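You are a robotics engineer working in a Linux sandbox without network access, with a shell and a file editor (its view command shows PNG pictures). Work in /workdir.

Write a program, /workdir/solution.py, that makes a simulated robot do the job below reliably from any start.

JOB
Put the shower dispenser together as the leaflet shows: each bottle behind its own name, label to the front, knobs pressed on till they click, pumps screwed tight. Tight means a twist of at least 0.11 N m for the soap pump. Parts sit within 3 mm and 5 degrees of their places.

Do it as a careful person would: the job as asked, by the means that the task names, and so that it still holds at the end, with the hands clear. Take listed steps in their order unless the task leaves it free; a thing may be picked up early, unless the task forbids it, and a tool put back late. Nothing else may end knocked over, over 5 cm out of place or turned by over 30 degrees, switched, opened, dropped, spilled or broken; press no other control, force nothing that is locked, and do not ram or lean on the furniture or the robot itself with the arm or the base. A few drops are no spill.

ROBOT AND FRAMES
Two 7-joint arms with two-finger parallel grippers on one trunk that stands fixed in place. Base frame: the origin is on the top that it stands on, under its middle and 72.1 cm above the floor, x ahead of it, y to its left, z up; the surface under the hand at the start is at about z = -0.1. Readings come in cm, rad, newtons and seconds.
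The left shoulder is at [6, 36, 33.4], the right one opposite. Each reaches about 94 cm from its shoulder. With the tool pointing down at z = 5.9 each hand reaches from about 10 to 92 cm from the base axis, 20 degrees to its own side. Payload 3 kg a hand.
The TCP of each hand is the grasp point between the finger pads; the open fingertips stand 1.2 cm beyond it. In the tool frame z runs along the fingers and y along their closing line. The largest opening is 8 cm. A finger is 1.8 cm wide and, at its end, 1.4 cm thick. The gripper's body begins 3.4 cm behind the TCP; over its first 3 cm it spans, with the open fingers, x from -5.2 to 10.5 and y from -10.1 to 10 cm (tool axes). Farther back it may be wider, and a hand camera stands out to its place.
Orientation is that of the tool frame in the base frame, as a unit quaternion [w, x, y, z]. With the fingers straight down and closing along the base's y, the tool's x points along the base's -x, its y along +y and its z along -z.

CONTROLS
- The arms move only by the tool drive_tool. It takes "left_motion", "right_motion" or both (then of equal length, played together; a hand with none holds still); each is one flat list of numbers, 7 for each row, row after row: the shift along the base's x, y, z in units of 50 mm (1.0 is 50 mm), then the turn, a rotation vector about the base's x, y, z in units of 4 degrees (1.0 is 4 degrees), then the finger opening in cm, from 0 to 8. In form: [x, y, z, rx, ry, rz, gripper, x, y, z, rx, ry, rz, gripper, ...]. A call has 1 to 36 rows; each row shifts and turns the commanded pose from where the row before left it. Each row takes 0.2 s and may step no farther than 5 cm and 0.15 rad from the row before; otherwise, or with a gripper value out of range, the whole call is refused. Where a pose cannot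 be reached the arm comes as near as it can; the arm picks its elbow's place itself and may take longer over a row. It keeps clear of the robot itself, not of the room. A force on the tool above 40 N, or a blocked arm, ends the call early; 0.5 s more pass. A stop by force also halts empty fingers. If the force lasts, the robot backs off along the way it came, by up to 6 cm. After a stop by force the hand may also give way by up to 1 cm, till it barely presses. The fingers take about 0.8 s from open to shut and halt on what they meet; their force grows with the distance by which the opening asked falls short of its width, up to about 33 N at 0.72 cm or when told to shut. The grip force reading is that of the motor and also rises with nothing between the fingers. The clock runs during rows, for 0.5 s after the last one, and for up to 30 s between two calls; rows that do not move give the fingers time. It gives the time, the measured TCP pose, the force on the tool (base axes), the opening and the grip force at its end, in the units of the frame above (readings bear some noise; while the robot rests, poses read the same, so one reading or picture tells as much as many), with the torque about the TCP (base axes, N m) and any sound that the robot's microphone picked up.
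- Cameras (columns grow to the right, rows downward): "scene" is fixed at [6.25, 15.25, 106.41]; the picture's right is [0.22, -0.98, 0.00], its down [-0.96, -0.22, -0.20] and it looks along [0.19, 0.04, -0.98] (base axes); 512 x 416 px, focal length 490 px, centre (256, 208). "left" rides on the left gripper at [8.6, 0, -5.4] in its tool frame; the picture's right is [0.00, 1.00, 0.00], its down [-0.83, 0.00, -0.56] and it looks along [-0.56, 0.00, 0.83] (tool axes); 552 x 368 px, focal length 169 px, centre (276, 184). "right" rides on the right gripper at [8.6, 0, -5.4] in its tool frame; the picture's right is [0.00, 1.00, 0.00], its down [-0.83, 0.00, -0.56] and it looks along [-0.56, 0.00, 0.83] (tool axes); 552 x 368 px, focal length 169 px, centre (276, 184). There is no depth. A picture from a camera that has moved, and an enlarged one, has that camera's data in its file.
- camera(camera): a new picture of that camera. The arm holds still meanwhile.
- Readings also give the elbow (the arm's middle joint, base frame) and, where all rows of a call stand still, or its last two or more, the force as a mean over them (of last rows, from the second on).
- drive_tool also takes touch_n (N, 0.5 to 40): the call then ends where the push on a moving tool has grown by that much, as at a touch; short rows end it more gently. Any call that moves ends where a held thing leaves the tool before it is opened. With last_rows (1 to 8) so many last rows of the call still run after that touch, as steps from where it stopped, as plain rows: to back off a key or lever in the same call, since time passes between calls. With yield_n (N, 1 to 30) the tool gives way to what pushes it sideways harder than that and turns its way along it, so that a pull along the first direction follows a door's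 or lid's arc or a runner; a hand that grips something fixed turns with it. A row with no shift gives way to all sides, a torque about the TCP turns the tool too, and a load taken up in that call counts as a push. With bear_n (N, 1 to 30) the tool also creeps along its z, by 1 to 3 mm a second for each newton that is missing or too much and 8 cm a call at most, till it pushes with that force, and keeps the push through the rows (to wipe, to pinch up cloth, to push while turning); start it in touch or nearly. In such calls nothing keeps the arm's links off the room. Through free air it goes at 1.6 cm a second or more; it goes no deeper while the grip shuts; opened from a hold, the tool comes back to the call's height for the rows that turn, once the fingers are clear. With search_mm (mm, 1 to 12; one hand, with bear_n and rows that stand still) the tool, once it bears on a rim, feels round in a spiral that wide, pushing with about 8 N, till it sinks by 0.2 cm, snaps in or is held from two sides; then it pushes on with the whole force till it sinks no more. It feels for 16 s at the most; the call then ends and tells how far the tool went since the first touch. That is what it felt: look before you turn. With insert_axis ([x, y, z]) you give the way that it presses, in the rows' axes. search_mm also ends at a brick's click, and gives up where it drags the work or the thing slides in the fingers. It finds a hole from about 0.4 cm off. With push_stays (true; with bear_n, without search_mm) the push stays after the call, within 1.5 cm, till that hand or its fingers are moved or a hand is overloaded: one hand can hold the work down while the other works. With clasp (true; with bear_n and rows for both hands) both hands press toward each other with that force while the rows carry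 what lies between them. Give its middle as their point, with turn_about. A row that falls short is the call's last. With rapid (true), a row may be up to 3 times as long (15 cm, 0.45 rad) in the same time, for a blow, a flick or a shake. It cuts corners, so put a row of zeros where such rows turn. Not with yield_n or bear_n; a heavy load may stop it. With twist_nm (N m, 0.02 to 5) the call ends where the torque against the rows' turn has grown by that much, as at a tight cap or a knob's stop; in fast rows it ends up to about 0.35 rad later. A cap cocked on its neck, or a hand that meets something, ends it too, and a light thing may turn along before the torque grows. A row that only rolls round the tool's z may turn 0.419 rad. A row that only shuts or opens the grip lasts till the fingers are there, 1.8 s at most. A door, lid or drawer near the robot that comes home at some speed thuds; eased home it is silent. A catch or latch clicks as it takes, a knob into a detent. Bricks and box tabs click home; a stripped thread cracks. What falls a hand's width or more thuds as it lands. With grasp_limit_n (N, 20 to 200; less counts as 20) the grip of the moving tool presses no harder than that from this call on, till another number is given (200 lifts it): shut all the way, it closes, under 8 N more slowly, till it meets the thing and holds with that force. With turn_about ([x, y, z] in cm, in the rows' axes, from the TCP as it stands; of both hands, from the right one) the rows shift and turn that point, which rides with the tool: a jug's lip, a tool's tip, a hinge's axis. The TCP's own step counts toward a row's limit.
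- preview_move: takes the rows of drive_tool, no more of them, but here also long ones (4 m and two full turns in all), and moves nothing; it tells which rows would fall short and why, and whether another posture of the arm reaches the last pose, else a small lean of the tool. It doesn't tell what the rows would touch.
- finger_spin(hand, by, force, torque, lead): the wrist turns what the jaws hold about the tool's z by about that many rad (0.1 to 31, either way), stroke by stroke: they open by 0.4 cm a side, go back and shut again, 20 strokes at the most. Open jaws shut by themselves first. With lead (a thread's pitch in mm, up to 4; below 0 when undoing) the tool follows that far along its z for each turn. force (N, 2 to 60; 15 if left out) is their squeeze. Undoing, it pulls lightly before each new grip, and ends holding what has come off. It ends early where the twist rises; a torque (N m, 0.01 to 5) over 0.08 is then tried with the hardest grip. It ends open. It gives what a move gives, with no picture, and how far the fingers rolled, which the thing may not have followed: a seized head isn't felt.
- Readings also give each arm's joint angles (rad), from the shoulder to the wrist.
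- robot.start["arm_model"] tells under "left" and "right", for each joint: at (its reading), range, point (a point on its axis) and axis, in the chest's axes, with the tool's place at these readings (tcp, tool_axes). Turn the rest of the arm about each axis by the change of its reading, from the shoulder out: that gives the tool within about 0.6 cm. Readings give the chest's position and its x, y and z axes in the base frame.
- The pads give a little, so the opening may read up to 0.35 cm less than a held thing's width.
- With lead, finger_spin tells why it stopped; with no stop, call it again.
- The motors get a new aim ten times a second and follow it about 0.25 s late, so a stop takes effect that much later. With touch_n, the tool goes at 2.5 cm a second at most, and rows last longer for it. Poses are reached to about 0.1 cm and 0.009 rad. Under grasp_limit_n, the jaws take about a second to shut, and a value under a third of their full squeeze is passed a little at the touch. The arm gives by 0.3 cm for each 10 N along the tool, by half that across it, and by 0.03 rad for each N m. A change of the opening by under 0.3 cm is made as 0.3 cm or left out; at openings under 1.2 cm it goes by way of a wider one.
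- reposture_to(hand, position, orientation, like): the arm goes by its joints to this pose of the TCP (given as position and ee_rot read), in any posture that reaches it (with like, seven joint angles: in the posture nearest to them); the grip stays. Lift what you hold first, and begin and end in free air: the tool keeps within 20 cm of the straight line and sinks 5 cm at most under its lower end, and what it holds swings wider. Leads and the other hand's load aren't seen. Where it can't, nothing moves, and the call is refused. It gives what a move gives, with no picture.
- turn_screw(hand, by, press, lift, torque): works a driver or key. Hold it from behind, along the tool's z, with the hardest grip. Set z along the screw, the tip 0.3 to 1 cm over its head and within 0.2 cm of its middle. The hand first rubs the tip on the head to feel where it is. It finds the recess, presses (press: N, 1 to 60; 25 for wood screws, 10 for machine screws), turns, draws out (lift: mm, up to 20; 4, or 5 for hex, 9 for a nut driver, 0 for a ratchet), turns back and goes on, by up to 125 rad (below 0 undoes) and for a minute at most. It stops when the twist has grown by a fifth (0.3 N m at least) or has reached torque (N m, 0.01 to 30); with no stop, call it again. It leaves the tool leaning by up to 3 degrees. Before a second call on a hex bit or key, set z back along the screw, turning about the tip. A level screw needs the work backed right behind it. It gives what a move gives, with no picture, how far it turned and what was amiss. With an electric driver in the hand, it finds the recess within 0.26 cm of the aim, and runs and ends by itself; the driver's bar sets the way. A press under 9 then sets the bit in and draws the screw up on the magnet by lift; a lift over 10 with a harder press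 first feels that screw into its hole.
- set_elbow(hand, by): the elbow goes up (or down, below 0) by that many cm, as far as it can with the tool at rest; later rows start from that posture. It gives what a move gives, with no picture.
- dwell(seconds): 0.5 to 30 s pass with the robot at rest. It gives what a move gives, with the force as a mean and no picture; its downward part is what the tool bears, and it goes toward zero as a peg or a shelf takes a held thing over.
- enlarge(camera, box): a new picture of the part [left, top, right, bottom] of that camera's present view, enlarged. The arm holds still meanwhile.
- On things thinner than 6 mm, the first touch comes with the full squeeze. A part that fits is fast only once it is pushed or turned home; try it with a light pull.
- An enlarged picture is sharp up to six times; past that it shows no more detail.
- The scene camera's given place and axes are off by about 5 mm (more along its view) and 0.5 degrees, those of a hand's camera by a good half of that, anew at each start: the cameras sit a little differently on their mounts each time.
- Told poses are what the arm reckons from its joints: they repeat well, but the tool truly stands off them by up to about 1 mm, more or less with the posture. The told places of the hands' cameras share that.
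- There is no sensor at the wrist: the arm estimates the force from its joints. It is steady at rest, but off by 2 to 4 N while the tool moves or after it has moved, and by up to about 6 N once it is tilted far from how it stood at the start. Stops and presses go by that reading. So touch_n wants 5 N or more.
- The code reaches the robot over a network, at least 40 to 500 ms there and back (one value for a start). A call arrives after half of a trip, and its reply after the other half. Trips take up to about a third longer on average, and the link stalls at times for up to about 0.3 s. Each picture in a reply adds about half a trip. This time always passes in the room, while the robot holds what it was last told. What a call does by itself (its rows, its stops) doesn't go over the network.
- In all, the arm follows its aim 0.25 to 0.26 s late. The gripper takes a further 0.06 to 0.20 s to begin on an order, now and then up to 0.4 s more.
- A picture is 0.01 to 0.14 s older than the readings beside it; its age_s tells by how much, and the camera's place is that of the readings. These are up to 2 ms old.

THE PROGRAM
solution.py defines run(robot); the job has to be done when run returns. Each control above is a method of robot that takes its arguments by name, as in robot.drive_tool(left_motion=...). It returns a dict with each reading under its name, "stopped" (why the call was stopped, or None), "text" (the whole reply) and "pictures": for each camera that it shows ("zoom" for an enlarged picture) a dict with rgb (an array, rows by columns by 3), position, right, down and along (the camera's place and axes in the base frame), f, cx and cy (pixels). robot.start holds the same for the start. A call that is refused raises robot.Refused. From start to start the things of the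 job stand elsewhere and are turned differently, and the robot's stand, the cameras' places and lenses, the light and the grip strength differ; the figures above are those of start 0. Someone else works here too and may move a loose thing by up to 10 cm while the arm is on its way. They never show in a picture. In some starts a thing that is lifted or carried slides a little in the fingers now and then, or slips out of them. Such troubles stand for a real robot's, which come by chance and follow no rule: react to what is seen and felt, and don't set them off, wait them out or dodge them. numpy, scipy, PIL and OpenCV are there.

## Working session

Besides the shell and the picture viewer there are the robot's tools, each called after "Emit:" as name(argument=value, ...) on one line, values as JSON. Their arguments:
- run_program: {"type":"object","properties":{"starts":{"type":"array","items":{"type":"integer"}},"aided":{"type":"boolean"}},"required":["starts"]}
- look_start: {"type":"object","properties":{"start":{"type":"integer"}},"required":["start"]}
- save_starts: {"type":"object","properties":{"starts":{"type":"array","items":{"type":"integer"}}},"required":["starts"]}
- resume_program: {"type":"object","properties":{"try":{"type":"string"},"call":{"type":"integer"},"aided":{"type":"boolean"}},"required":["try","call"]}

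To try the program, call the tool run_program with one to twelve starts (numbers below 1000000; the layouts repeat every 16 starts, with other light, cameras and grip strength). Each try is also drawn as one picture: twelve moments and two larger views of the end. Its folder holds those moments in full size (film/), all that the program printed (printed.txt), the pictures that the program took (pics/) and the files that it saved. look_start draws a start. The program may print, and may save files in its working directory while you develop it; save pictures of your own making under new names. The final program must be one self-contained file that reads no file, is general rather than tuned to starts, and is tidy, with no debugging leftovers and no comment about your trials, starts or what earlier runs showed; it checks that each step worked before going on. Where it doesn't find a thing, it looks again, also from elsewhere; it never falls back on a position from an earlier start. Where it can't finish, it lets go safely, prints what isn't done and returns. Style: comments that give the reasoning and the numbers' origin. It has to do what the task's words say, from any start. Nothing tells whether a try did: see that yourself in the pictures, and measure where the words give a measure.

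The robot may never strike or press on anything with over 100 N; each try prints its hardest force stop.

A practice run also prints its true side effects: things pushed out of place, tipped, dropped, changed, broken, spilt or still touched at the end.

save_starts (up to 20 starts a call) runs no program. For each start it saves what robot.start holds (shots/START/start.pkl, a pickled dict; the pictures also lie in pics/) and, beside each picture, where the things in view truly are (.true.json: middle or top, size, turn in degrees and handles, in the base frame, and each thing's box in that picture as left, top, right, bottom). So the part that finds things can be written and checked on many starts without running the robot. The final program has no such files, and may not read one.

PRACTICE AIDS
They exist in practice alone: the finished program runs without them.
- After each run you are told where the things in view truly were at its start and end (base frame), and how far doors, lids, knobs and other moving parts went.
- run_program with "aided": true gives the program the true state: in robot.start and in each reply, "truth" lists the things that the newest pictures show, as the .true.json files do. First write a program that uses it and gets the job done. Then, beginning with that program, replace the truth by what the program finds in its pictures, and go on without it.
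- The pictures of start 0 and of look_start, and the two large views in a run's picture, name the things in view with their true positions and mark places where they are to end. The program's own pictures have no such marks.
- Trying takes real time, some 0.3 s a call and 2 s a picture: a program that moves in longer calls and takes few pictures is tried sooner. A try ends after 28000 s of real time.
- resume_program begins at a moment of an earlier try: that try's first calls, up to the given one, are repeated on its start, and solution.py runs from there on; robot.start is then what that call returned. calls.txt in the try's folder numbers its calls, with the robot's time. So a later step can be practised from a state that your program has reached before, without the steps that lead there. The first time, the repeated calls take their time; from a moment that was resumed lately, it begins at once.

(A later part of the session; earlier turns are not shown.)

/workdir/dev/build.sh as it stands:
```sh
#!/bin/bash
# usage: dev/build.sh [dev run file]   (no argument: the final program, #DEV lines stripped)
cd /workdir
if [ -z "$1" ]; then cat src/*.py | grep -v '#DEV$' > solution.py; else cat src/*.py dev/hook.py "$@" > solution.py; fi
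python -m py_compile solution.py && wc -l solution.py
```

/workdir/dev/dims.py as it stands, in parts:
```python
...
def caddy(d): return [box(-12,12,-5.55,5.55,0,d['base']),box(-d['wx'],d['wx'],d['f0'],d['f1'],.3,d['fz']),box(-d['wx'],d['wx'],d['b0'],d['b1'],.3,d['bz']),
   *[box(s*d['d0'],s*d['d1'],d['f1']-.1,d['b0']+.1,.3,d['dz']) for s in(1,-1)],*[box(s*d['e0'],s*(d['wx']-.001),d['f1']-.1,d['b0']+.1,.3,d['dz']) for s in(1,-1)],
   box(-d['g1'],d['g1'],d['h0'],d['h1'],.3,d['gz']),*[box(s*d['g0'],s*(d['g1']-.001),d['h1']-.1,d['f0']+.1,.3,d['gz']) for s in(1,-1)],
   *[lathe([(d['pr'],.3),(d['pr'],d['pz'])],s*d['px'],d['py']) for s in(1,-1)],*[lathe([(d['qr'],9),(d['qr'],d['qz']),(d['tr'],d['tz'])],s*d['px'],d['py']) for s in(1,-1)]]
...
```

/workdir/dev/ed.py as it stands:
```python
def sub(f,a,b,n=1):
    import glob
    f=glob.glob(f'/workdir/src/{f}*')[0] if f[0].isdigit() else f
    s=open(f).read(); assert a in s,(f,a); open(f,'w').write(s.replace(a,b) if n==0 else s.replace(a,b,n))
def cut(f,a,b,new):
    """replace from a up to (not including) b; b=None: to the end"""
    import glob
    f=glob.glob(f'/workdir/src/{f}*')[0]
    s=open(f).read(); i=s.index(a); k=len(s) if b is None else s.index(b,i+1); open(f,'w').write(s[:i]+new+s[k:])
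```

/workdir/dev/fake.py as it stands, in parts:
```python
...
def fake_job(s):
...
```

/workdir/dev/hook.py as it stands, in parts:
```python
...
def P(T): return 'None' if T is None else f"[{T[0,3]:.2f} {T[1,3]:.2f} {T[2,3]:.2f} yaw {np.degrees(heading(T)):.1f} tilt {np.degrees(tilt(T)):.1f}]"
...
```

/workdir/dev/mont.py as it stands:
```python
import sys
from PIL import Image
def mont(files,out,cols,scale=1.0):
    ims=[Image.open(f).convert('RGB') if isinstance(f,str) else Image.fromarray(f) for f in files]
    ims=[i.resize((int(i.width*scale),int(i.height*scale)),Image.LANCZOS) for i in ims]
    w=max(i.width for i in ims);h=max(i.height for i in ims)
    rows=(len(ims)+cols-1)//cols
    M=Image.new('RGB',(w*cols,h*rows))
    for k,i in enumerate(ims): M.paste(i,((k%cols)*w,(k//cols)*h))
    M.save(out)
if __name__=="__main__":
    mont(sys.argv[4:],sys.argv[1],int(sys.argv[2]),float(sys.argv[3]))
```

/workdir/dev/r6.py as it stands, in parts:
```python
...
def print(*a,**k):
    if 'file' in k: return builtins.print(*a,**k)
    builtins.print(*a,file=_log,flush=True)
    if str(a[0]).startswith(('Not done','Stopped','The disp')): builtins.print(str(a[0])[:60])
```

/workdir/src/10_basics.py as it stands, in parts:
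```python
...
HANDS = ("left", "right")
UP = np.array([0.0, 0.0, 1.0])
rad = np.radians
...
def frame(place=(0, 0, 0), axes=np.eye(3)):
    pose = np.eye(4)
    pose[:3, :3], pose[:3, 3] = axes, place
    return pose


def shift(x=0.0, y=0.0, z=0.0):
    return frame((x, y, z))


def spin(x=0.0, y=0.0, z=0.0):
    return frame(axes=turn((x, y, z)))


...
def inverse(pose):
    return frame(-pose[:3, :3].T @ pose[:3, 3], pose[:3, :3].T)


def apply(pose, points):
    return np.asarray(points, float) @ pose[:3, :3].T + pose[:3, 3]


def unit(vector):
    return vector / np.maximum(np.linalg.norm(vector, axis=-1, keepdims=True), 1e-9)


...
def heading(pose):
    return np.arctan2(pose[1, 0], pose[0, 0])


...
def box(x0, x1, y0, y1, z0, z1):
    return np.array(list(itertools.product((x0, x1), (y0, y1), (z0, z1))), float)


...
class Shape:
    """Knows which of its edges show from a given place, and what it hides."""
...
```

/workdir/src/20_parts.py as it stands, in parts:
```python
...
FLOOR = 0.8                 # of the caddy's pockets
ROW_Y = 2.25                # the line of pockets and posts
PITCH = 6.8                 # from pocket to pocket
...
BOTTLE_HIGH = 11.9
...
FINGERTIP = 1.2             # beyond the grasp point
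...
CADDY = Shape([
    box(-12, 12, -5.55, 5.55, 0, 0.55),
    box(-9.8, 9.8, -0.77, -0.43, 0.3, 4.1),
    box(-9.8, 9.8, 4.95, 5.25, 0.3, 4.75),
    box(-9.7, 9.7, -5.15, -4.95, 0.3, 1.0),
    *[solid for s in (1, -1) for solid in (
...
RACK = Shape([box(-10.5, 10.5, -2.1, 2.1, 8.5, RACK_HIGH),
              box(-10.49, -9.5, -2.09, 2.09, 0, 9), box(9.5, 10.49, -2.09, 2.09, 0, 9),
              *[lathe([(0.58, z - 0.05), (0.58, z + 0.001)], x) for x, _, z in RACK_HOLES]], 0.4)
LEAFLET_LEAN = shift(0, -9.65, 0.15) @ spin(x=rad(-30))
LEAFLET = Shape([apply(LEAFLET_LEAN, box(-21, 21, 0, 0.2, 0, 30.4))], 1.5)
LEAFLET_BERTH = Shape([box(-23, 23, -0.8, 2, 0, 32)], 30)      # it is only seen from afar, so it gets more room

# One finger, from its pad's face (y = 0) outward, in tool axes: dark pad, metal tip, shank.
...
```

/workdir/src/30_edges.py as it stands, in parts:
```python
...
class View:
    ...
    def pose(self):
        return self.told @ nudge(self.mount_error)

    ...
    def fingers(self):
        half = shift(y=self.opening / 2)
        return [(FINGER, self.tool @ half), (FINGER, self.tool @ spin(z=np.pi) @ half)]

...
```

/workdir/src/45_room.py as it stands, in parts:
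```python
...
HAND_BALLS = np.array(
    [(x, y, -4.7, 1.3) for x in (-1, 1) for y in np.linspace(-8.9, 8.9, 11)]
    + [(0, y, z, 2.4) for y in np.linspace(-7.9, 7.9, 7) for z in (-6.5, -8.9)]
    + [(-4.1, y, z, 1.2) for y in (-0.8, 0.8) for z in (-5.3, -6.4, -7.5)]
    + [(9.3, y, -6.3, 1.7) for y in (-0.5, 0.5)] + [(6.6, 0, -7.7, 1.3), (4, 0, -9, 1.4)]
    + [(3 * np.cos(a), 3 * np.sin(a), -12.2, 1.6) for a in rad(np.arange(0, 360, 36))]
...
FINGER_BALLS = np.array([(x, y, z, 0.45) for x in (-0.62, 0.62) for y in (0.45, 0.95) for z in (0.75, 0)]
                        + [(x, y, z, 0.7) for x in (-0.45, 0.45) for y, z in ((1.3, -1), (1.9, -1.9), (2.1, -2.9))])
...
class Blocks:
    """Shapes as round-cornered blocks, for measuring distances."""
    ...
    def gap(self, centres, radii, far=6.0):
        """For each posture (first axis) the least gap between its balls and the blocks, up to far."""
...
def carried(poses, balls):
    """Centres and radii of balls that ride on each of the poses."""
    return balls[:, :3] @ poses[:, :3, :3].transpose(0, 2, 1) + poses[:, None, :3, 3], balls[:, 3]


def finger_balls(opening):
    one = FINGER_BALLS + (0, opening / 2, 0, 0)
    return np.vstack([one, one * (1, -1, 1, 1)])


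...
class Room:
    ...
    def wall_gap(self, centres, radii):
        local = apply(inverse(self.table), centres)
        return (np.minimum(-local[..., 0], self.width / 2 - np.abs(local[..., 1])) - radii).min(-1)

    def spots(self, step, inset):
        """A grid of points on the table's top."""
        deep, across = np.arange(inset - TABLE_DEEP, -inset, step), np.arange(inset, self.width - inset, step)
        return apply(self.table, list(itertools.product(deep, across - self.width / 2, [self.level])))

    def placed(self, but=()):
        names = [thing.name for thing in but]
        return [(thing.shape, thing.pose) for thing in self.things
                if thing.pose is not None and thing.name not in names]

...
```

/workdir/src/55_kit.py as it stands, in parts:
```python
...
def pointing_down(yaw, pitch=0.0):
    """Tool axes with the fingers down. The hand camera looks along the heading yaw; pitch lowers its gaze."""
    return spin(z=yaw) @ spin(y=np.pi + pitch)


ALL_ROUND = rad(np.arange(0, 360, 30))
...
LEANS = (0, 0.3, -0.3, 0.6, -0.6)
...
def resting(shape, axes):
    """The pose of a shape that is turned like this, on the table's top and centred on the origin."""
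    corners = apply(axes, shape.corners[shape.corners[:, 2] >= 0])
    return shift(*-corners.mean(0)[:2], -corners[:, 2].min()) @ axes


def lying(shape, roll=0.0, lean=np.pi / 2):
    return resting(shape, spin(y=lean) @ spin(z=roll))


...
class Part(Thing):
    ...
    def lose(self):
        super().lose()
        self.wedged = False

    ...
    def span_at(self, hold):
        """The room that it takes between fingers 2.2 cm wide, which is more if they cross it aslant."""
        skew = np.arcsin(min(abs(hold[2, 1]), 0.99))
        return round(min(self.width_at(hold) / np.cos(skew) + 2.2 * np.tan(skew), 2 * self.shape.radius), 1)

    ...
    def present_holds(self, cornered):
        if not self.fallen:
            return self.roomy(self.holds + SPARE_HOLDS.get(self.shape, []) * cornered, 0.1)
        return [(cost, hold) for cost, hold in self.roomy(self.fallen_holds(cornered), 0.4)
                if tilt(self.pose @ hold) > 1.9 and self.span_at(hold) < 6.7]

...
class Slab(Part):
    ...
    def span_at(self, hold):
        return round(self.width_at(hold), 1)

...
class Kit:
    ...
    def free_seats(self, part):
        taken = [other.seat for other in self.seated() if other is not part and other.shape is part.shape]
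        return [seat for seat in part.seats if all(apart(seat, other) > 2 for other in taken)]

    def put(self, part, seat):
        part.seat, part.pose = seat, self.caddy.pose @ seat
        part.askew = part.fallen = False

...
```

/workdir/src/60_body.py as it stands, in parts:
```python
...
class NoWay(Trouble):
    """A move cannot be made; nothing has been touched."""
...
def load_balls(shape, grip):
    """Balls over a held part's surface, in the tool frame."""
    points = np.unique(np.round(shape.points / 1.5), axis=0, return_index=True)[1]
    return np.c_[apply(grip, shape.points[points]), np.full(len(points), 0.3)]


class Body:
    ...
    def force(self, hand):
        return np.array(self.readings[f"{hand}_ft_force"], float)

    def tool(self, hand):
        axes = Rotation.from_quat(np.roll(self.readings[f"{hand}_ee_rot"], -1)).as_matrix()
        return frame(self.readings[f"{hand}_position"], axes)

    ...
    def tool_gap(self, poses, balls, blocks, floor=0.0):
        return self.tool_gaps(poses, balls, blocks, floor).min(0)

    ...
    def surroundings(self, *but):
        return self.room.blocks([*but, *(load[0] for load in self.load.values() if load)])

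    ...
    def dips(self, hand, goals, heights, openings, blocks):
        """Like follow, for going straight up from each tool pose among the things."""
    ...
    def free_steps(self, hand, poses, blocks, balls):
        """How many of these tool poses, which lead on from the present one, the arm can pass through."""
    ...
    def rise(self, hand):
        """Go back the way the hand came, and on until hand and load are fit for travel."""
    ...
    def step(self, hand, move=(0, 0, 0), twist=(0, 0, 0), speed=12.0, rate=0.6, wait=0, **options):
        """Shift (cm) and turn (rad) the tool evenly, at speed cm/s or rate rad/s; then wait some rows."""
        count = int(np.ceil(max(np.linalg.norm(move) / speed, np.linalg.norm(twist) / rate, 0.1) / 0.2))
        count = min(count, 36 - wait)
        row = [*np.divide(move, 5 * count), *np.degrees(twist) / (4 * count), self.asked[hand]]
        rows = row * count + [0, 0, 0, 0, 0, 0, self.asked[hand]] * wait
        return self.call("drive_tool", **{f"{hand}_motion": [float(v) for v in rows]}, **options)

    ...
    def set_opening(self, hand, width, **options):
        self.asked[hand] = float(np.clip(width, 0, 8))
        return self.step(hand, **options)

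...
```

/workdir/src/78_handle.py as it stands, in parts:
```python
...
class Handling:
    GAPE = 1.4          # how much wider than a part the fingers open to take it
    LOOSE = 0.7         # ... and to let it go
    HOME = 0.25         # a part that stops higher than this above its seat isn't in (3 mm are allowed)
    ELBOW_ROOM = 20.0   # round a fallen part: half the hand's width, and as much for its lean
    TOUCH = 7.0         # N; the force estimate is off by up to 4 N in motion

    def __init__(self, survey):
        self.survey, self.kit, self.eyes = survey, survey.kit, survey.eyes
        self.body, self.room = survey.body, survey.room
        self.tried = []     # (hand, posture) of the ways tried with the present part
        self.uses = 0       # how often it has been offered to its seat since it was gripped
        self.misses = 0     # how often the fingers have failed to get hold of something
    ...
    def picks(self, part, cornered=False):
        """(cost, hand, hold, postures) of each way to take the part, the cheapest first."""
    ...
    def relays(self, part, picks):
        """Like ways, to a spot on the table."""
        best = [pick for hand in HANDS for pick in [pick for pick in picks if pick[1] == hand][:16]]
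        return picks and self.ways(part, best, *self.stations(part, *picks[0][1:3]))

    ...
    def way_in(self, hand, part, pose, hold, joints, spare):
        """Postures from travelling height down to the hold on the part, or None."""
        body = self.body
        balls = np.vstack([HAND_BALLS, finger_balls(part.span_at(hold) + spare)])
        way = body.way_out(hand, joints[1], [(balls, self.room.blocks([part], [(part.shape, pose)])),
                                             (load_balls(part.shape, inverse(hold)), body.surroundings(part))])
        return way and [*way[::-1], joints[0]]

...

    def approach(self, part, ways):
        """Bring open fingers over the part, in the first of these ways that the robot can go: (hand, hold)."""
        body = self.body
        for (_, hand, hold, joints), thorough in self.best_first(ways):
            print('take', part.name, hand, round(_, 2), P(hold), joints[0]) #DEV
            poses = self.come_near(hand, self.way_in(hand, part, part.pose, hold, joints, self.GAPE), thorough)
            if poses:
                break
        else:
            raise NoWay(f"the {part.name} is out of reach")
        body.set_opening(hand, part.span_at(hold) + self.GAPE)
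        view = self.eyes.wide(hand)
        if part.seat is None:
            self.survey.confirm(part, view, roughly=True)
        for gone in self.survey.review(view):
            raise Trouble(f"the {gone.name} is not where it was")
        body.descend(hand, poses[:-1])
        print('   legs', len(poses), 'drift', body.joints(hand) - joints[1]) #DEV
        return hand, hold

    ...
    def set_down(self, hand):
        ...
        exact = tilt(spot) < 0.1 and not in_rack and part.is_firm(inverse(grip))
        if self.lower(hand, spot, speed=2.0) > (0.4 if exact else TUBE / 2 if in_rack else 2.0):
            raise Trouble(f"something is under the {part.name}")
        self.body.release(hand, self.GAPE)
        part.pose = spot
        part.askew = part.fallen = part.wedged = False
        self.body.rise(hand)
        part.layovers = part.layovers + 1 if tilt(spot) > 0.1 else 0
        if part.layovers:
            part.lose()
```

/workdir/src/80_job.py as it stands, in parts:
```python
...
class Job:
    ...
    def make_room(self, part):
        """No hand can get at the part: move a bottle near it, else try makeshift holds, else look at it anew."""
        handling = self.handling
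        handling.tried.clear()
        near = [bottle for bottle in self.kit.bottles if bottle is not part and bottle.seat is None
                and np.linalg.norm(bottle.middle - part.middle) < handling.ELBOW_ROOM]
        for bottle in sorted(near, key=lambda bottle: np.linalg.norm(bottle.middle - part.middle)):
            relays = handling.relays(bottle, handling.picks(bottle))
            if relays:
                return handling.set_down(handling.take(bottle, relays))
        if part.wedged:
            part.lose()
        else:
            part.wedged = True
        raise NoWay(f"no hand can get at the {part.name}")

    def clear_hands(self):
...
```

```bash
cd /workdir && cp -r src /tmp/src_bak1 && cd dev && python - <<'EOF'
from ed import *
sub('45','''    one = FINGER_BALLS + (0, opening / 2, 0, 0)''','''    one = FINGER_BALLS + (0, max(opening, 0) / 2, 0, 0)''')
sub('78','''    LOOSE = 0.7         # ... and to let it go
''','''    LOOSE = 0.7         # ... and to let it go
    SHUT = -np.inf      # ... and to push it
''')
sub('78','''    def approach(self, part, ways):
        """Bring open fingers over the part,''','''    def approach(self, part, ways, spare=GAPE):
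        """Bring the fingers over the part,''')
sub('78','''self.way_in(hand, part, part.pose, hold, joints, self.GAPE), thorough)''','''self.way_in(hand, part, part.pose, hold, joints, spare), thorough)''')
sub('78','''        body.set_opening(hand, part.span_at(hold) + self.GAPE)
        view''','''        body.set_opening(hand, part.span_at(hold) + spare)
        view''')
sub('78','''        if part.layovers:
            part.lose()
''','''        if part.layovers:
            part.lose()

    def escapes(self, part):
        """(cost, shift) of the best ways for the part to slide, past other things, to where its holds have room."""
        room, fixed = self.room, self.body.fixed
        blocks, solid = room.blocks([part], fixed), Blocks(room.placed([part]) + fixed)
        holds = part.pose @ np.array([hold for _, hold in part.present_holds(False)])
        balls, found = np.vstack([HAND_BALLS, finger_balls(part.width + self.GAPE)]), []
        for yaw, length in itertools.product(heading(part.pose) + rad(np.arange(0, 360, 15)), (3, 7, 12)):
            move = length * spin(z=yaw)[:3, 0]
            path = carried(np.array([frame(share * move) @ part.pose for share in np.linspace(0, 1, 9)]),
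                           load_balls(part.shape, np.eye(4)))
            gaps = np.minimum(solid.gap(*path), room.wall_gap(*path))
            if gaps.min() > min(gaps[0], 0.3) - 0.2:
                found.append((0.1 * length - 3 * blocks.gap(*carried(frame(move) @ holds, balls), 3.0).mean(), move))
        return sorted(found, key=lambda entry: entry[0])[:10]

    def drag(self, part):
        """Put shut fingertips on a part that no hold can get at, and slide it toward the open."""
        body, blocks, points = self.body, self.body.surroundings(part), apply(part.pose, part.shape.points)
        along = part.pose[:3, np.ptp(part.shape.corners, axis=0).argmax()] * (1, 1, 0) * part.shape.radius
        balls, ways, moves = np.vstack([HAND_BALLS, finger_balls(0)]), [], {}
        for extra, move in self.escapes(part):
            # Drawn by a spot ahead of its middle, it trails behind the fingers.
            spot = part.middle + 0.75 * along * (along @ unit(move) / part.shape.radius) ** 3
            spot[2] = points[np.linalg.norm((points - spot)[:, :2], axis=1) < 2.2, 2].max() + 0.5
            tools = np.array([frame(spot) @ pointing_down(yaw, lean) @ shift(z=-FINGERTIP)
                              for yaw in heading(part.pose) + ALL_ROUND for lean in LEANS])
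            for share in np.linspace(0, 1, 7):
                tools = tools[body.tool_gap(frame(share * move) @ tools, balls, blocks) > 0.2]
            for hand in HANDS * bool(len(tools)):
                costs, joints = body.dips(hand, tools, np.ones(len(tools)), np.zeros(len(tools)), blocks)
                for k in np.flatnonzero(np.isfinite(costs)):
                    ways.append((costs[k] + extra, hand, inverse(part.pose) @ tools[k], joints[k]))
                    moves[id(ways[-1][2])] = move
        hand, hold = self.approach(part, ways, self.SHUT)
        body.step(hand, -3 * UP, speed=0.8, touch_n=self.TOUCH)
        start, move = body.tool(hand), moves[id(hold)] / 6
        count = body.free_steps(hand, [frame(k * move) @ start for k in range(1, 7)], blocks, HAND_BALLS)
        print('   drag', move * 6, count, P(inverse(part.pose @ hold) @ start), body.force(hand)) #DEV
        body.step(hand, count * move, speed=2.5, touch_n=body.BUMP)
        print('   dragged', (body.tool(hand) - start)[:3, 3], body.force(hand), body.readings['stopped']) #DEV
        part.pose = body.tool(hand) @ inverse(start) @ part.pose
        body.rise(hand)
''')
sub('80','''        """No hand can get at the part: move a bottle near it, else try makeshift holds, else look at it anew."""''',
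'''        """No hand can get at the part: move a bottle near it, else try makeshift holds, else slide it away."""''')
sub('80','''        if part.wedged:
            part.lose()
        else:
            part.wedged = True
        raise NoWay(f"no hand can get at the {part.name}")
''','''        if not part.wedged:
            part.wedged = True
            raise NoWay(f"no hand can get a true hold on the {part.name}")
        try:
            handling.drag(part)
        finally:
            part.lose()
''')
EOF
cat r1.py; grep -n "def lose" -B3 -A12 ../src/30_*.py ../src/50_*.py ../src/10_*.py | head -60; cat kslide.py | head -40; cat kfall.py | head -50
```

```text
def run(robot):
    j=restore(robot,'/workdir/runs/039_start101/ck_9.pkl');b=j.body;k=j.kit
    p=k.pumps[2];k.put(p,k.free_seats(p)[0]@shift(z=-.6));p.done=True;p.turned=12.6
    b.asked={h:8. for h in HANDS};b.trail={h:[] for h in HANDS};b.catches=1
    j.secure_knobs(k.pumps[1])
    j.clear_hands();print([x.done for x in k.parts],b.catches)
../src/50_find.py-54-    def middle(self):
../src/50_find.py-55-        return apply(self.pose, self.shape.middle)
../src/50_find.py-56-
../src/50_find.py:57:    def lose(self):
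../src/50_find.py-58-        if self.pose is not None:
../src/50_find.py-59-            self.pose, self.last_pose = None, self.pose
../src/50_find.py-60-
../src/50_find.py-61-    def aligned(self, pose, like):
../src/50_find.py-62-        """Of the poses that look the same as this one, that nearest to another."""
../src/50_find.py-63-        turned = heading(inverse(like) @ pose)
../src/50_find.py-64-        return pose @ spin(z=(wrap(turned, self.period) if self.period else 0) - turned)
../src/50_find.py-65-
../src/50_find.py-66-    def has_stayed(self, before, after):
../src/50_find.py-67-        return apart(before, after) < 1.2 and angle_between(self.aligned(after, before), before) < 0.3
../src/50_find.py-68-
../src/50_find.py-69-    def corners(self):
# offline: every part swings in the fingers once. python kslide.py seed layouts
from kin import *
args=sys.argv[1:];out=quiet('-v' in args)
if '-v' in args: args.remove('-v')
seed=int(args[0]);only=None
if args[1].startswith('p'): only=[int(c) for c in args[1][1:]];args.pop(1)
for s in map(int,args[1:]):
    j=kin_job(s);t0=time.time();res=[];ok='OK';rng=np.random.default_rng([s,seed]);b=j.body;todo={};j.ATTEMPTS=8
    def slide(hand):
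        part,grip=b.load[hand]
        if part in todo and part.is_firm(inverse(grip)):
            a=todo.pop(part)
            for k in range(20):
                g=spin(y=a)@grip
                if part.roomy([(0,inverse(g))],0): break
                a*=.85
            out.append(f'x: sw{a:.2f}');b.load[hand]=part,g;part.pose=b.tool(hand)@g;raise Trouble('.')
    j.handling.measure_grip=slide
    def seek(t,rev):
        T=t.last_pose;a=tilt(T)
        if a<(1.2 if isinstance(t,Slab) else .6): t.pose=shift(*T[:2,3],j.room.level)@spin(z=heading(T));t.fallen=t.askew=False
        else: t.pose=T;t.fallen=t.askew=True
    j.survey.seek=seek
    for i,t in enumerate(j.kit.parts):
        out.clear();todo[t]=rng.choice([-1,1])*rng.uniform(.2,1.1 if isinstance(t,Slab) else .7)
        if only and i not in only: j.kit.put(t,j.kit.free_seats(t)[0]);continue
        if not j.assemble(t,8):
            ok='FAIL';j.body.load={h:None for h in HANDS};j.kit.put(t,j.kit.free_seats(t)[0]);out.insert(0,'x: FAILED')
        res.append(t.name.split()[-1][:2]+' '+brief(out).replace('!. ','').replace('ght to its place as it is held','').replace('t to its place as it is held','')[:90])
    builtins.print(s,ok,' | '.join(res),f'[{time.time()-t0:.0f}s]',flush=True)
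# offline kinematic run with all bottles, knobs and pumps fallen over near their places: python kfall.py [-v] seed layouts...
from kin import *
def topple(j,t,rng):
    for _ in range(200):
        rest=t.rests[1+rng.integers(len(t.rests)-1)]
        if t.shape is DISH and rng.uniform()<.7: rest=resting(DISH,spin(x=np.pi))
        if t.shape is BAR: rest=t.rests[2]
        if t.shape is KNOB and rng.uniform()<.25: rest=shift(z=KNOB_HIGH)@spin(x=np.pi)
        T=shift(*(t.pose[:2,3]+rng.uniform(0,12)*unit(rng.normal(size=2))),j.room.level)@spin(z=rng.uniform(0,7))@rest
        pts=apply(T,t.shape.points)
        if Blocks(j.room.placed([t])+j.body.fixed).gap(pts[None],np.zeros(len(pts)))[0]>0.1 and over(j,T[:3,3],8): break
    t.pose=T;t.askew=t.fallen=True
if __name__=='__main__':
    args=sys.argv[1:];out=quiet('-v' in args)
    if '-v' in args: args.remove('-v')
    only=None
    if args[0]=='-o': only=int(args[1]);args=args[2:]
    for s in map(int,args[1:]):
        j=kin_job(s,0);t0=time.time();res=[];ok='OK';j.ATTEMPTS=5
        def locate(*things):
            for t in things:
                if t.pose is None and isinstance(t,Slab) and tilt(t.last_pose)<1.1 and abs(t.last_pose[2,1])<.1: t.askew=t.fallen=False;t.pose=shift(*t.last_pose[:2,3],j.room.level)@spin(z=heading(t.last_pose))
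                if t.pose is None: t.askew=t.fallen=tilt(t.last_pose)>.5;t.pose=t.last_pose if t.fallen else shift(*t.last_pose[:2,3],j.room.level)
                if t.shape is KNOB and 1.7<tilt(t.pose)<2.5: t.pose=shift(*t.pose[:2,3],j.room.level)@spin(z=heading(t.pose))@t.rests[1]
        j.survey.locate=locate
        for i,t in enumerate(j.kit.parts):
            out.clear();rng=np.random.default_rng([s,int(args[0]),i])
            if t.done: continue
            if i not in (0,1,4,5,6,7,9) or only not in(None,i): j.kit.put(t,j.kit.free_seats(t)[0]);continue
            topple(j,t,rng);where=f'({t.middle[0]:.0f},{t.middle[1]:.0f},{np.degrees(tilt(t.pose)):.0f})'
            if not j.assemble(t,10):
                ok='FAIL';j.body.load={h:None for h in HANDS};j.kit.put(t,j.kit.free_seats(t)[0]);out.insert(0,'x: FAILED')
            res.append(f'\n   {i} '+t.name.split()[-1][:2]+where+' '+brief(out))
        builtins.print(s,ok,f'[{j.robot.n} calls {j.robot.swings} swings {time.time()-t0:.0f}s]',''.join(res),flush=True)
```

```bash
cd /workdir/dev && python - <<'EOF'
from ed import *
import glob
f=glob.glob('../src/78_*.py')[0];s=open(f).read()
i=s.index('    def drag(self, part):')
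s=s[:i]+'''    def touches(self, part, move):
        """Like picks, for shut fingertips that are to slide the part by its top."""
        body, blocks, points = self.body, self.body.surroundings(part), apply(part.pose, part.shape.points)
        along = part.pose[:3, np.ptp(part.shape.corners, axis=0).argmax()] * (1, 1, 0)
        # Drawn by a spot ahead of its middle, it trails behind the fingers.
        spot = part.middle + 0.75 * part.shape.radius * along * (along @ unit(move)) ** 3
        spot[2] = points[np.linalg.norm((points - spot)[:, :2], axis=1) < 2.2, 2].max() + 0.5
        tools = np.array([frame(spot) @ pointing_down(yaw, lean) @ shift(z=-FINGERTIP)
                          for yaw in heading(part.pose) + ALL_ROUND for lean in LEANS])
        balls, found = np.vstack([HAND_BALLS, finger_balls(0)]), []
        tools = tools[np.all([body.tool_gap(frame(share * move) @ tools, balls, blocks) > 0.2
                              for share in np.linspace(0, 1, 7)], 0)]
        for hand in HANDS * bool(len(tools)):
            costs, joints = body.dips(hand, tools, np.ones(len(tools)), np.zeros(len(tools)), blocks)
            found += [(costs[k], hand, inverse(part.pose) @ tools[k], joints[k])
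                      for k in np.flatnonzero(np.isfinite(costs))]
        return sorted(found, key=lambda touch: touch[0])

    def drag(self, part):
        """Slide a part that no hold can get at toward the open."""
        body, plans = self.body, [(cost, move, self.touches(part, move)) for cost, move in self.escapes(part)]
        plans = [(cost + ways[0][0], move / 6, ways) for cost, move, ways in plans if ways]
        if not plans:
            raise NoWay(f"no hand can get at the {part.name}")
        _, sixth, ways = min(plans, key=lambda plan: plan[0] + body.random.uniform())     # so that retries differ
        hand = self.approach(part, ways, self.SHUT)[0]
        body.step(hand, -3 * UP, speed=0.8, touch_n=self.TOUCH)
        start = body.tool(hand)
        count = body.free_steps(hand, [frame(k * sixth) @ start for k in range(1, 7)], body.surroundings(part),
                                HAND_BALLS)
        print('   drag', sixth * 6, count, P(inverse(part.pose) @ start), body.force(hand)) #DEV
        body.step(hand, count * sixth, speed=2.5, touch_n=body.BUMP)
        print('   dragged', (body.tool(hand) - start)[:3, 3], body.force(hand), body.readings['stopped']) #DEV
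        part.pose = body.tool(hand) @ inverse(start) @ part.pose
        body.rise(hand)


'''
open(f,'w').write(s)
EOF
cat lib.py | head -30; cat > kdrag.py <<'EOF'
"landing places next to obstacles: no pick -> is there a drag, and a pick after it? python kdrag.py n idx:rest:near"
from fake import *
import lib;lib.print=lambda *a,**k:None
N=int(sys.argv[1]);jobs={}
def place(n,idx,rest,near,rng):
        s=n%16;j=fake_job(s);k=j.kit;j.room.cruise=BOTTLE_HIGH;j.room.bar_rest=k.bar.pose
        for b,x in zip(k.bottles,(-1,0,1)): b.seats=[shift(x*PITCH,ROW_Y,FLOOR)]
        for p in k.parts[:idx]: k.put(p,k.free_seats(p)[0])
        part=k.parts[idx];sh=part.shape
        R={'up':np.eye(4),'lie':lying(sh),'edge':resting(sh,spin(x=np.pi/2)),'down':resting(sh,spin(x=np.pi))}[rest]
        leaf=(Shape([box(-21,21,0,30,0,30)],30),k.leaflet.pose@LEAFLET_LEAN)
        allb=Blocks(j.room.placed([part,k.leaflet])+[leaf]+j.body.fixed)
        tgt=Blocks({'leaf':[leaf],'caddy':[(CADDY,k.caddy.pose)],'rack':[(RACK,k.rack.pose)],'foot':j.body.fixed}[near])
        balls=load_balls(sh,np.eye(4))*[1,1,1,0];spots=j.room.spots(1.,4.)
        while 1:
            yaw=heading(k.leaflet.pose)+rng.integers(2)*np.pi+rng.normal(0,.15,500) if near=='leaf' and n%3 else rng.uniform(0,7,500)
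            T=np.array([frame(spots[rng.integers(len(spots))]+[*rng.uniform(0,1,2),0])@spin(z=y)@R for y in yaw])
            c=carried(T,balls);ok=(allb.gap(*c)>0)&(tgt.gap(*c)<1.5)&(j.room.wall_gap(*c)>0)&(np.linalg.norm(T[:,:2,3]-k.caddy.pose[:2,3],axis=1)<40)&(apply(inverse(k.leaflet.pose),T[:,:3,3])[:,1]<-9)
            if ok.any(): break
        part.pose=T[ok][0];part.askew=part.fallen=rest!='up'
        return j,part
def can(j,part):
    part.wedged=False
    p=j.handling.picks(part)
    if p and j.handling.relays(part,p): return True
    part.wedged=True;p=j.handling.picks(part)
    return bool(p and j.handling.relays(part,p))
if __name__=='__main__':
  for case in sys.argv[2:]:
    idx,rest,near=case.split(':');idx=int(idx);rng=np.random.default_rng(idx);res=[];t0=time.time()
    for n in range(N):
        j,part=place(n,idx,rest,near,rng);h=j.handling;r=''
        for _ in range(3):
            if can(j,part): r+='ok'*bool(r);break
            t1=time.time();esc=h.escapes(part);plans=[(c,m,h.touches(part,m)) for c,m in esc];plans=[(c+w[0][0],m,w) for c,m,w in plans if w]
            if not plans: r+=f'NONE({len(esc)})';break
            c,m,w=min(plans,key=lambda p:p[0]);part.pose=frame(m)@part.pose;r+=f'd{np.linalg.norm(m):.0f}(c{w[0][0]:.1f},{time.time()-t1:.0f}s) '
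        if r: res.append(f'{n}:{r}')
    builtins.print(case,f'{len(res)}/{N}',res,f'{time.time()-t0:.0f}s',flush=True)
EOF
cd .. && dev/build.sh dev/r0.py && cd dev && (timeout 560 python kdrag.py 16 4:up:leaf 4:up:caddy 0:down:leaf 0:edge:leaf > /tmp/a.txt 2>&1 & timeout 560 python kdrag.py 16 5:up:leaf 5:lie:leaf 5:lie:caddy 5:up:caddy 5:up:rack 7:lie:leaf  > /tmp/b.txt 2>&1; wait; cat /tmp/a.txt /tmp/b.txt)
```

```text
import sys,glob,pickle,json,os,time
sys.path.insert(0,'/workdir/dev')
for _f in sorted(glob.glob('/workdir/src/*.py')): exec(compile(open(_f).read(),_f,'exec'))
exec(open('/workdir/dev/hook.py').read())
from mont import mont
np.set_printoptions(precision=3,suppress=True,linewidth=180)
def draw(ss,x,scale=1):
    ims={}
    for s in ss:
        im=ims.setdefault(id(s.view),cv2.resize(s.view.rgb,None,fx=scale,fy=scale));s.search(x,0)
        if len(s.points)==0: continue
        su=s.pull(s.moved(x),1.2)[1]
        for p,q in zip(s.start,su): cv2.circle(im,tuple((((p+.5)*scale-.5)*8).astype(int)),6,(0,255,0) if q>.4 else (0,80,255),-1,cv2.LINE_AA,3)
    return list(ims.values())
def overlay(v,placed,scale=1):
    return draw([Sighting(v,sh,lambda x,T=T:inverse(v.pose)@T) for sh,T in placed],None,scale)[0]
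def shot(s):
    st=pickle.load(open(f'/workdir/shots/{s}/start.pkl','rb'));T={}
    for d in os.listdir('/workdir/shots'):
      if int(d)%16==s%16:
        for c in ('scene','left','right'):
            for t in json.load(open(f'/workdir/shots/{d}/pics/000_{c}.true.json'))['things']: T[(t['name'],tuple(t['centre']))]=t
    return st,list(T.values())
3123 solution.py
4:up:leaf 4/16 ['1:d12(c0.5,1s) ok', '7:d7(c0.2,1s) d12(c0.1,2s) ok', '8:d12(c0.2,1s) ok', '13:d12(c0.2,1s) ok'] 129s
4:up:caddy 1/16 ['1:d12(c0.1,1s) ok'] 143s
0:down:leaf 10/16 ['1:d12(c0.3,1s) ok', '3:NONE(6)', '4:NONE(10)', '5:d3(c0.1,1s) d12(c0.6,1s) ok', '7:d12(c0.1,1s) ok', '10:d7(c0.2,1s) ok', '11:d3(c1.1,1s) d3(c0.3,1s) d3(c0.3,1s) ', '12:d7(c0.1,1s) ok', '13:d12(c1.2,1s) d3(c0.1,2s) d12(c0.1,2s) ', '14:d7(c0.7,1s) ok'] 180s
5:up:leaf 9/16 ['0:NONE(7)', '1:NONE(10)', '2:NONE(1)', '4:NONE(10)', '5:NONE(10)', '7:NONE(10)', '8:NONE(10)', '9:NONE(10)', '15:d12(c1.4,1s) ok'] 168s
5:lie:leaf 9/16 ['0:NONE(10)', '1:NONE(10)', '2:NONE(1)', '4:NONE(10)', '5:NONE(10)', '7:NONE(10)', '8:NONE(10)', '9:NONE(10)', '11:NONE(10)'] 111s
5:lie:caddy 9/16 ['1:NONE(10)', '2:NONE(4)', '3:d12(c4.2,1s) ok', '4:d12(c0.9,1s) ok', '9:NONE(10)', '10:d7(c1.2,1s) ok', '11:NONE(10)', '12:NONE(10)', '15:NONE(10)'] 214s
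```

```bash
cd /workdir/dev && python - <<'EOF'
from ed import *
sub('20','''LEAFLET_BERTH = Shape([box(-23, 23, -0.8, 2, 0, 32)], 30)      # it is only seen from afar, so it gets more room
''','''# It is only seen from afar, so it gets more room; but not at its foot, where parts may come to lie.
LEAFLET_BERTH = Shape([box(-23, 23, -0.8, 2, 3.5, 32), box(-23, 23, 0, 2, 0, 4)], 30)
''')
sub('78','''        return sorted(found, key=lambda entry: entry[0])[:10]
''','''        return sorted(found, key=lambda entry: entry[0])
''')
sub('78','''        """(cost, shift) of the best ways for the part to slide, past other things, to where its holds have room."""''','''        """(cost, shift) of the ways for the part to slide past other things; first those that give its holds room."""''')
sub('78','''        body, plans = self.body, [(cost, move, self.touches(part, move)) for cost, move in self.escapes(part)]
        plans = [(cost + ways[0][0], move / 6, ways) for cost, move, ways in plans if ways]
''','''        body, plans = self.body, ((cost, move, self.touches(part, move)) for cost, move in self.escapes(part))
        plans = list(itertools.islice(((cost + ways[0][0], move / 6, ways) for cost, move, ways in plans if ways), 8))
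''')
EOF
sed -i 's/plans=\[(c,m,h.touches(part,m)) for c,m in esc\];plans=\[(c+w\[0\]\[0\],m,w) for c,m,w in plans if w\]/plans=((c,m,h.touches(part,m)) for c,m in esc);plans=list(itertools.islice(((c+w[0][0],m,w) for c,m,w in plans if w),8))/' kdrag.py
python - <<'EOF'
s=open('kdrag.py').read()
s=s.replace("j,part=place(n,idx,rest,near,rng);h=j.handling;r=''","j,part=place(n,idx,rest,near,rng);h=j.handling;r='';hist=[part.pose]")
s=s.replace("part.pose=frame(m)@part.pose;","part.pose=frame(m)@part.pose;hist.append(part.pose);")
s=s.replace("        if r: res.append(f'{n}:{r}')","""        if r: res.append(f'{n}:{r}')
        if r and not r.endswith('ok'):
            im=np.full((400,700,3),255,np.uint8);px=lambda p:(np.c_[350-p[:,1]*5,390-p[:,0]*5]).astype(np.int32)
            for sh,T,col in [(a,b,(150,150,150)) for a,b in j.room.placed([part])+j.body.fixed[:1]+j.body.fixed[2:]]+[(part.shape,T,(255,80*k,0)) for k,T in enumerate(hist)]:
                for so in sh.solids: cv2.polylines(im,[cv2.convexHull(px(apply(T,so)))],True,col[::-1],1)
            cv2.putText(im,case+f' {n} '+r[:8],(5,20),0,.6,0);cv2.imwrite(f'/tmp/kd_{idx}{rest}{near}_{n:02d}.png',im)""")
open('kdrag.py','w').write(s)
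EOF
rm -f /tmp/kd_*; (timeout 570 python kdrag.py 16 0:down:leaf 0:edge:leaf > /tmp/a.txt 2>&1 & timeout 570 python kdrag.py 16 5:up:leaf 5:lie:leaf 5:lie:caddy > /tmp/b.txt 2>&1; wait; cat /tmp/a.txt /tmp/b.txt); ls /tmp/kd_*
```

```text
0:down:leaf 10/16 ['1:d12(c0.3,2s) ok', '3:NONE(6)', '4:d3(c1.2,2s) NONE(23)', '5:d3(c0.1,1s) d12(c0.6,1s) ok', '7:d12(c0.1,1s) ok', '10:d7(c0.2,1s) ok', '11:d3(c1.1,52s) d3(c0.3,1s) d3(c0.3,1s) ', '12:d7(c0.1,1s) ok', '13:d12(c1.2,1s) d3(c0.1,1s) d12(c0.1,1s) ', '14:d7(c0.7,1s) ok'] 247s
0:edge:leaf 3/16 ['10:d12(c1.1,2s) ok', '11:d3(c0.1,1s) d3(c0.5,1s) d3(c0.1,1s) ', '15:d12(c0.1,1s) ok'] 215s
5:up:leaf 7/16 ['0:NONE(7)', '1:NONE(16)', '2:NONE(1)', '4:NONE(49)', '7:NONE(26)', '8:NONE(48)', '9:NONE(30)'] 241s
5:lie:leaf 9/16 ['0:NONE(19)', '1:NONE(20)', '2:NONE(1)', '5:d3(c2.7,2s) ok', '7:NONE(26)', '8:NONE(23)', '9:NONE(30)', '11:NONE(21)', '12:d12(c1.2,2s) ok'] 148s
5:lie:caddy 9/16 ['1:NONE(34)', '2:NONE(4)', '3:d12(c4.2,3s) ok', '4:d12(c0.9,1s) ok', '9:NONE(41)', '10:d7(c1.2,1s) ok', '11:NONE(24)', '12:NONE(38)', '15:NONE(33)'] 182s
/tmp/kd_0downleaf_03.png
/tmp/kd_0downleaf_04.png
/tmp/kd_0downleaf_11.png
/tmp/kd_0downleaf_13.png
/tmp/kd_0edgeleaf_11.png
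/tmp/kd_5liecaddy_01.png
/tmp/kd_5liecaddy_02.png
/tmp/kd_5liecaddy_09.png
/tmp/kd_5liecaddy_11.png
/tmp/kd_5liecaddy_12.png
/tmp/kd_5liecaddy_15.png
/tmp/kd_5lieleaf_00.png
/tmp/kd_5lieleaf_01.png
/tmp/kd_5lieleaf_02.png
/tmp/kd_5lieleaf_07.png
/tmp/kd_5lieleaf_08.png
/tmp/kd_5lieleaf_09.png
/tmp/kd_5lieleaf_11.png
/tmp/kd_5upleaf_00.png
/tmp/kd_5upleaf_01.png
/tmp/kd_5upleaf_02.png
/tmp/kd_5upleaf_04.png
/tmp/kd_5upleaf_07.png
/tmp/kd_5upleaf_08.png
/tmp/kd_5upleaf_09.png
```

```bash
cd /workdir && python dev/mont.py /tmp/m.png 4 0.55 /tmp/kd_0* /tmp/kd_5liecaddy* /tmp/kd_5upleaf*
```

```text
(no output)
```

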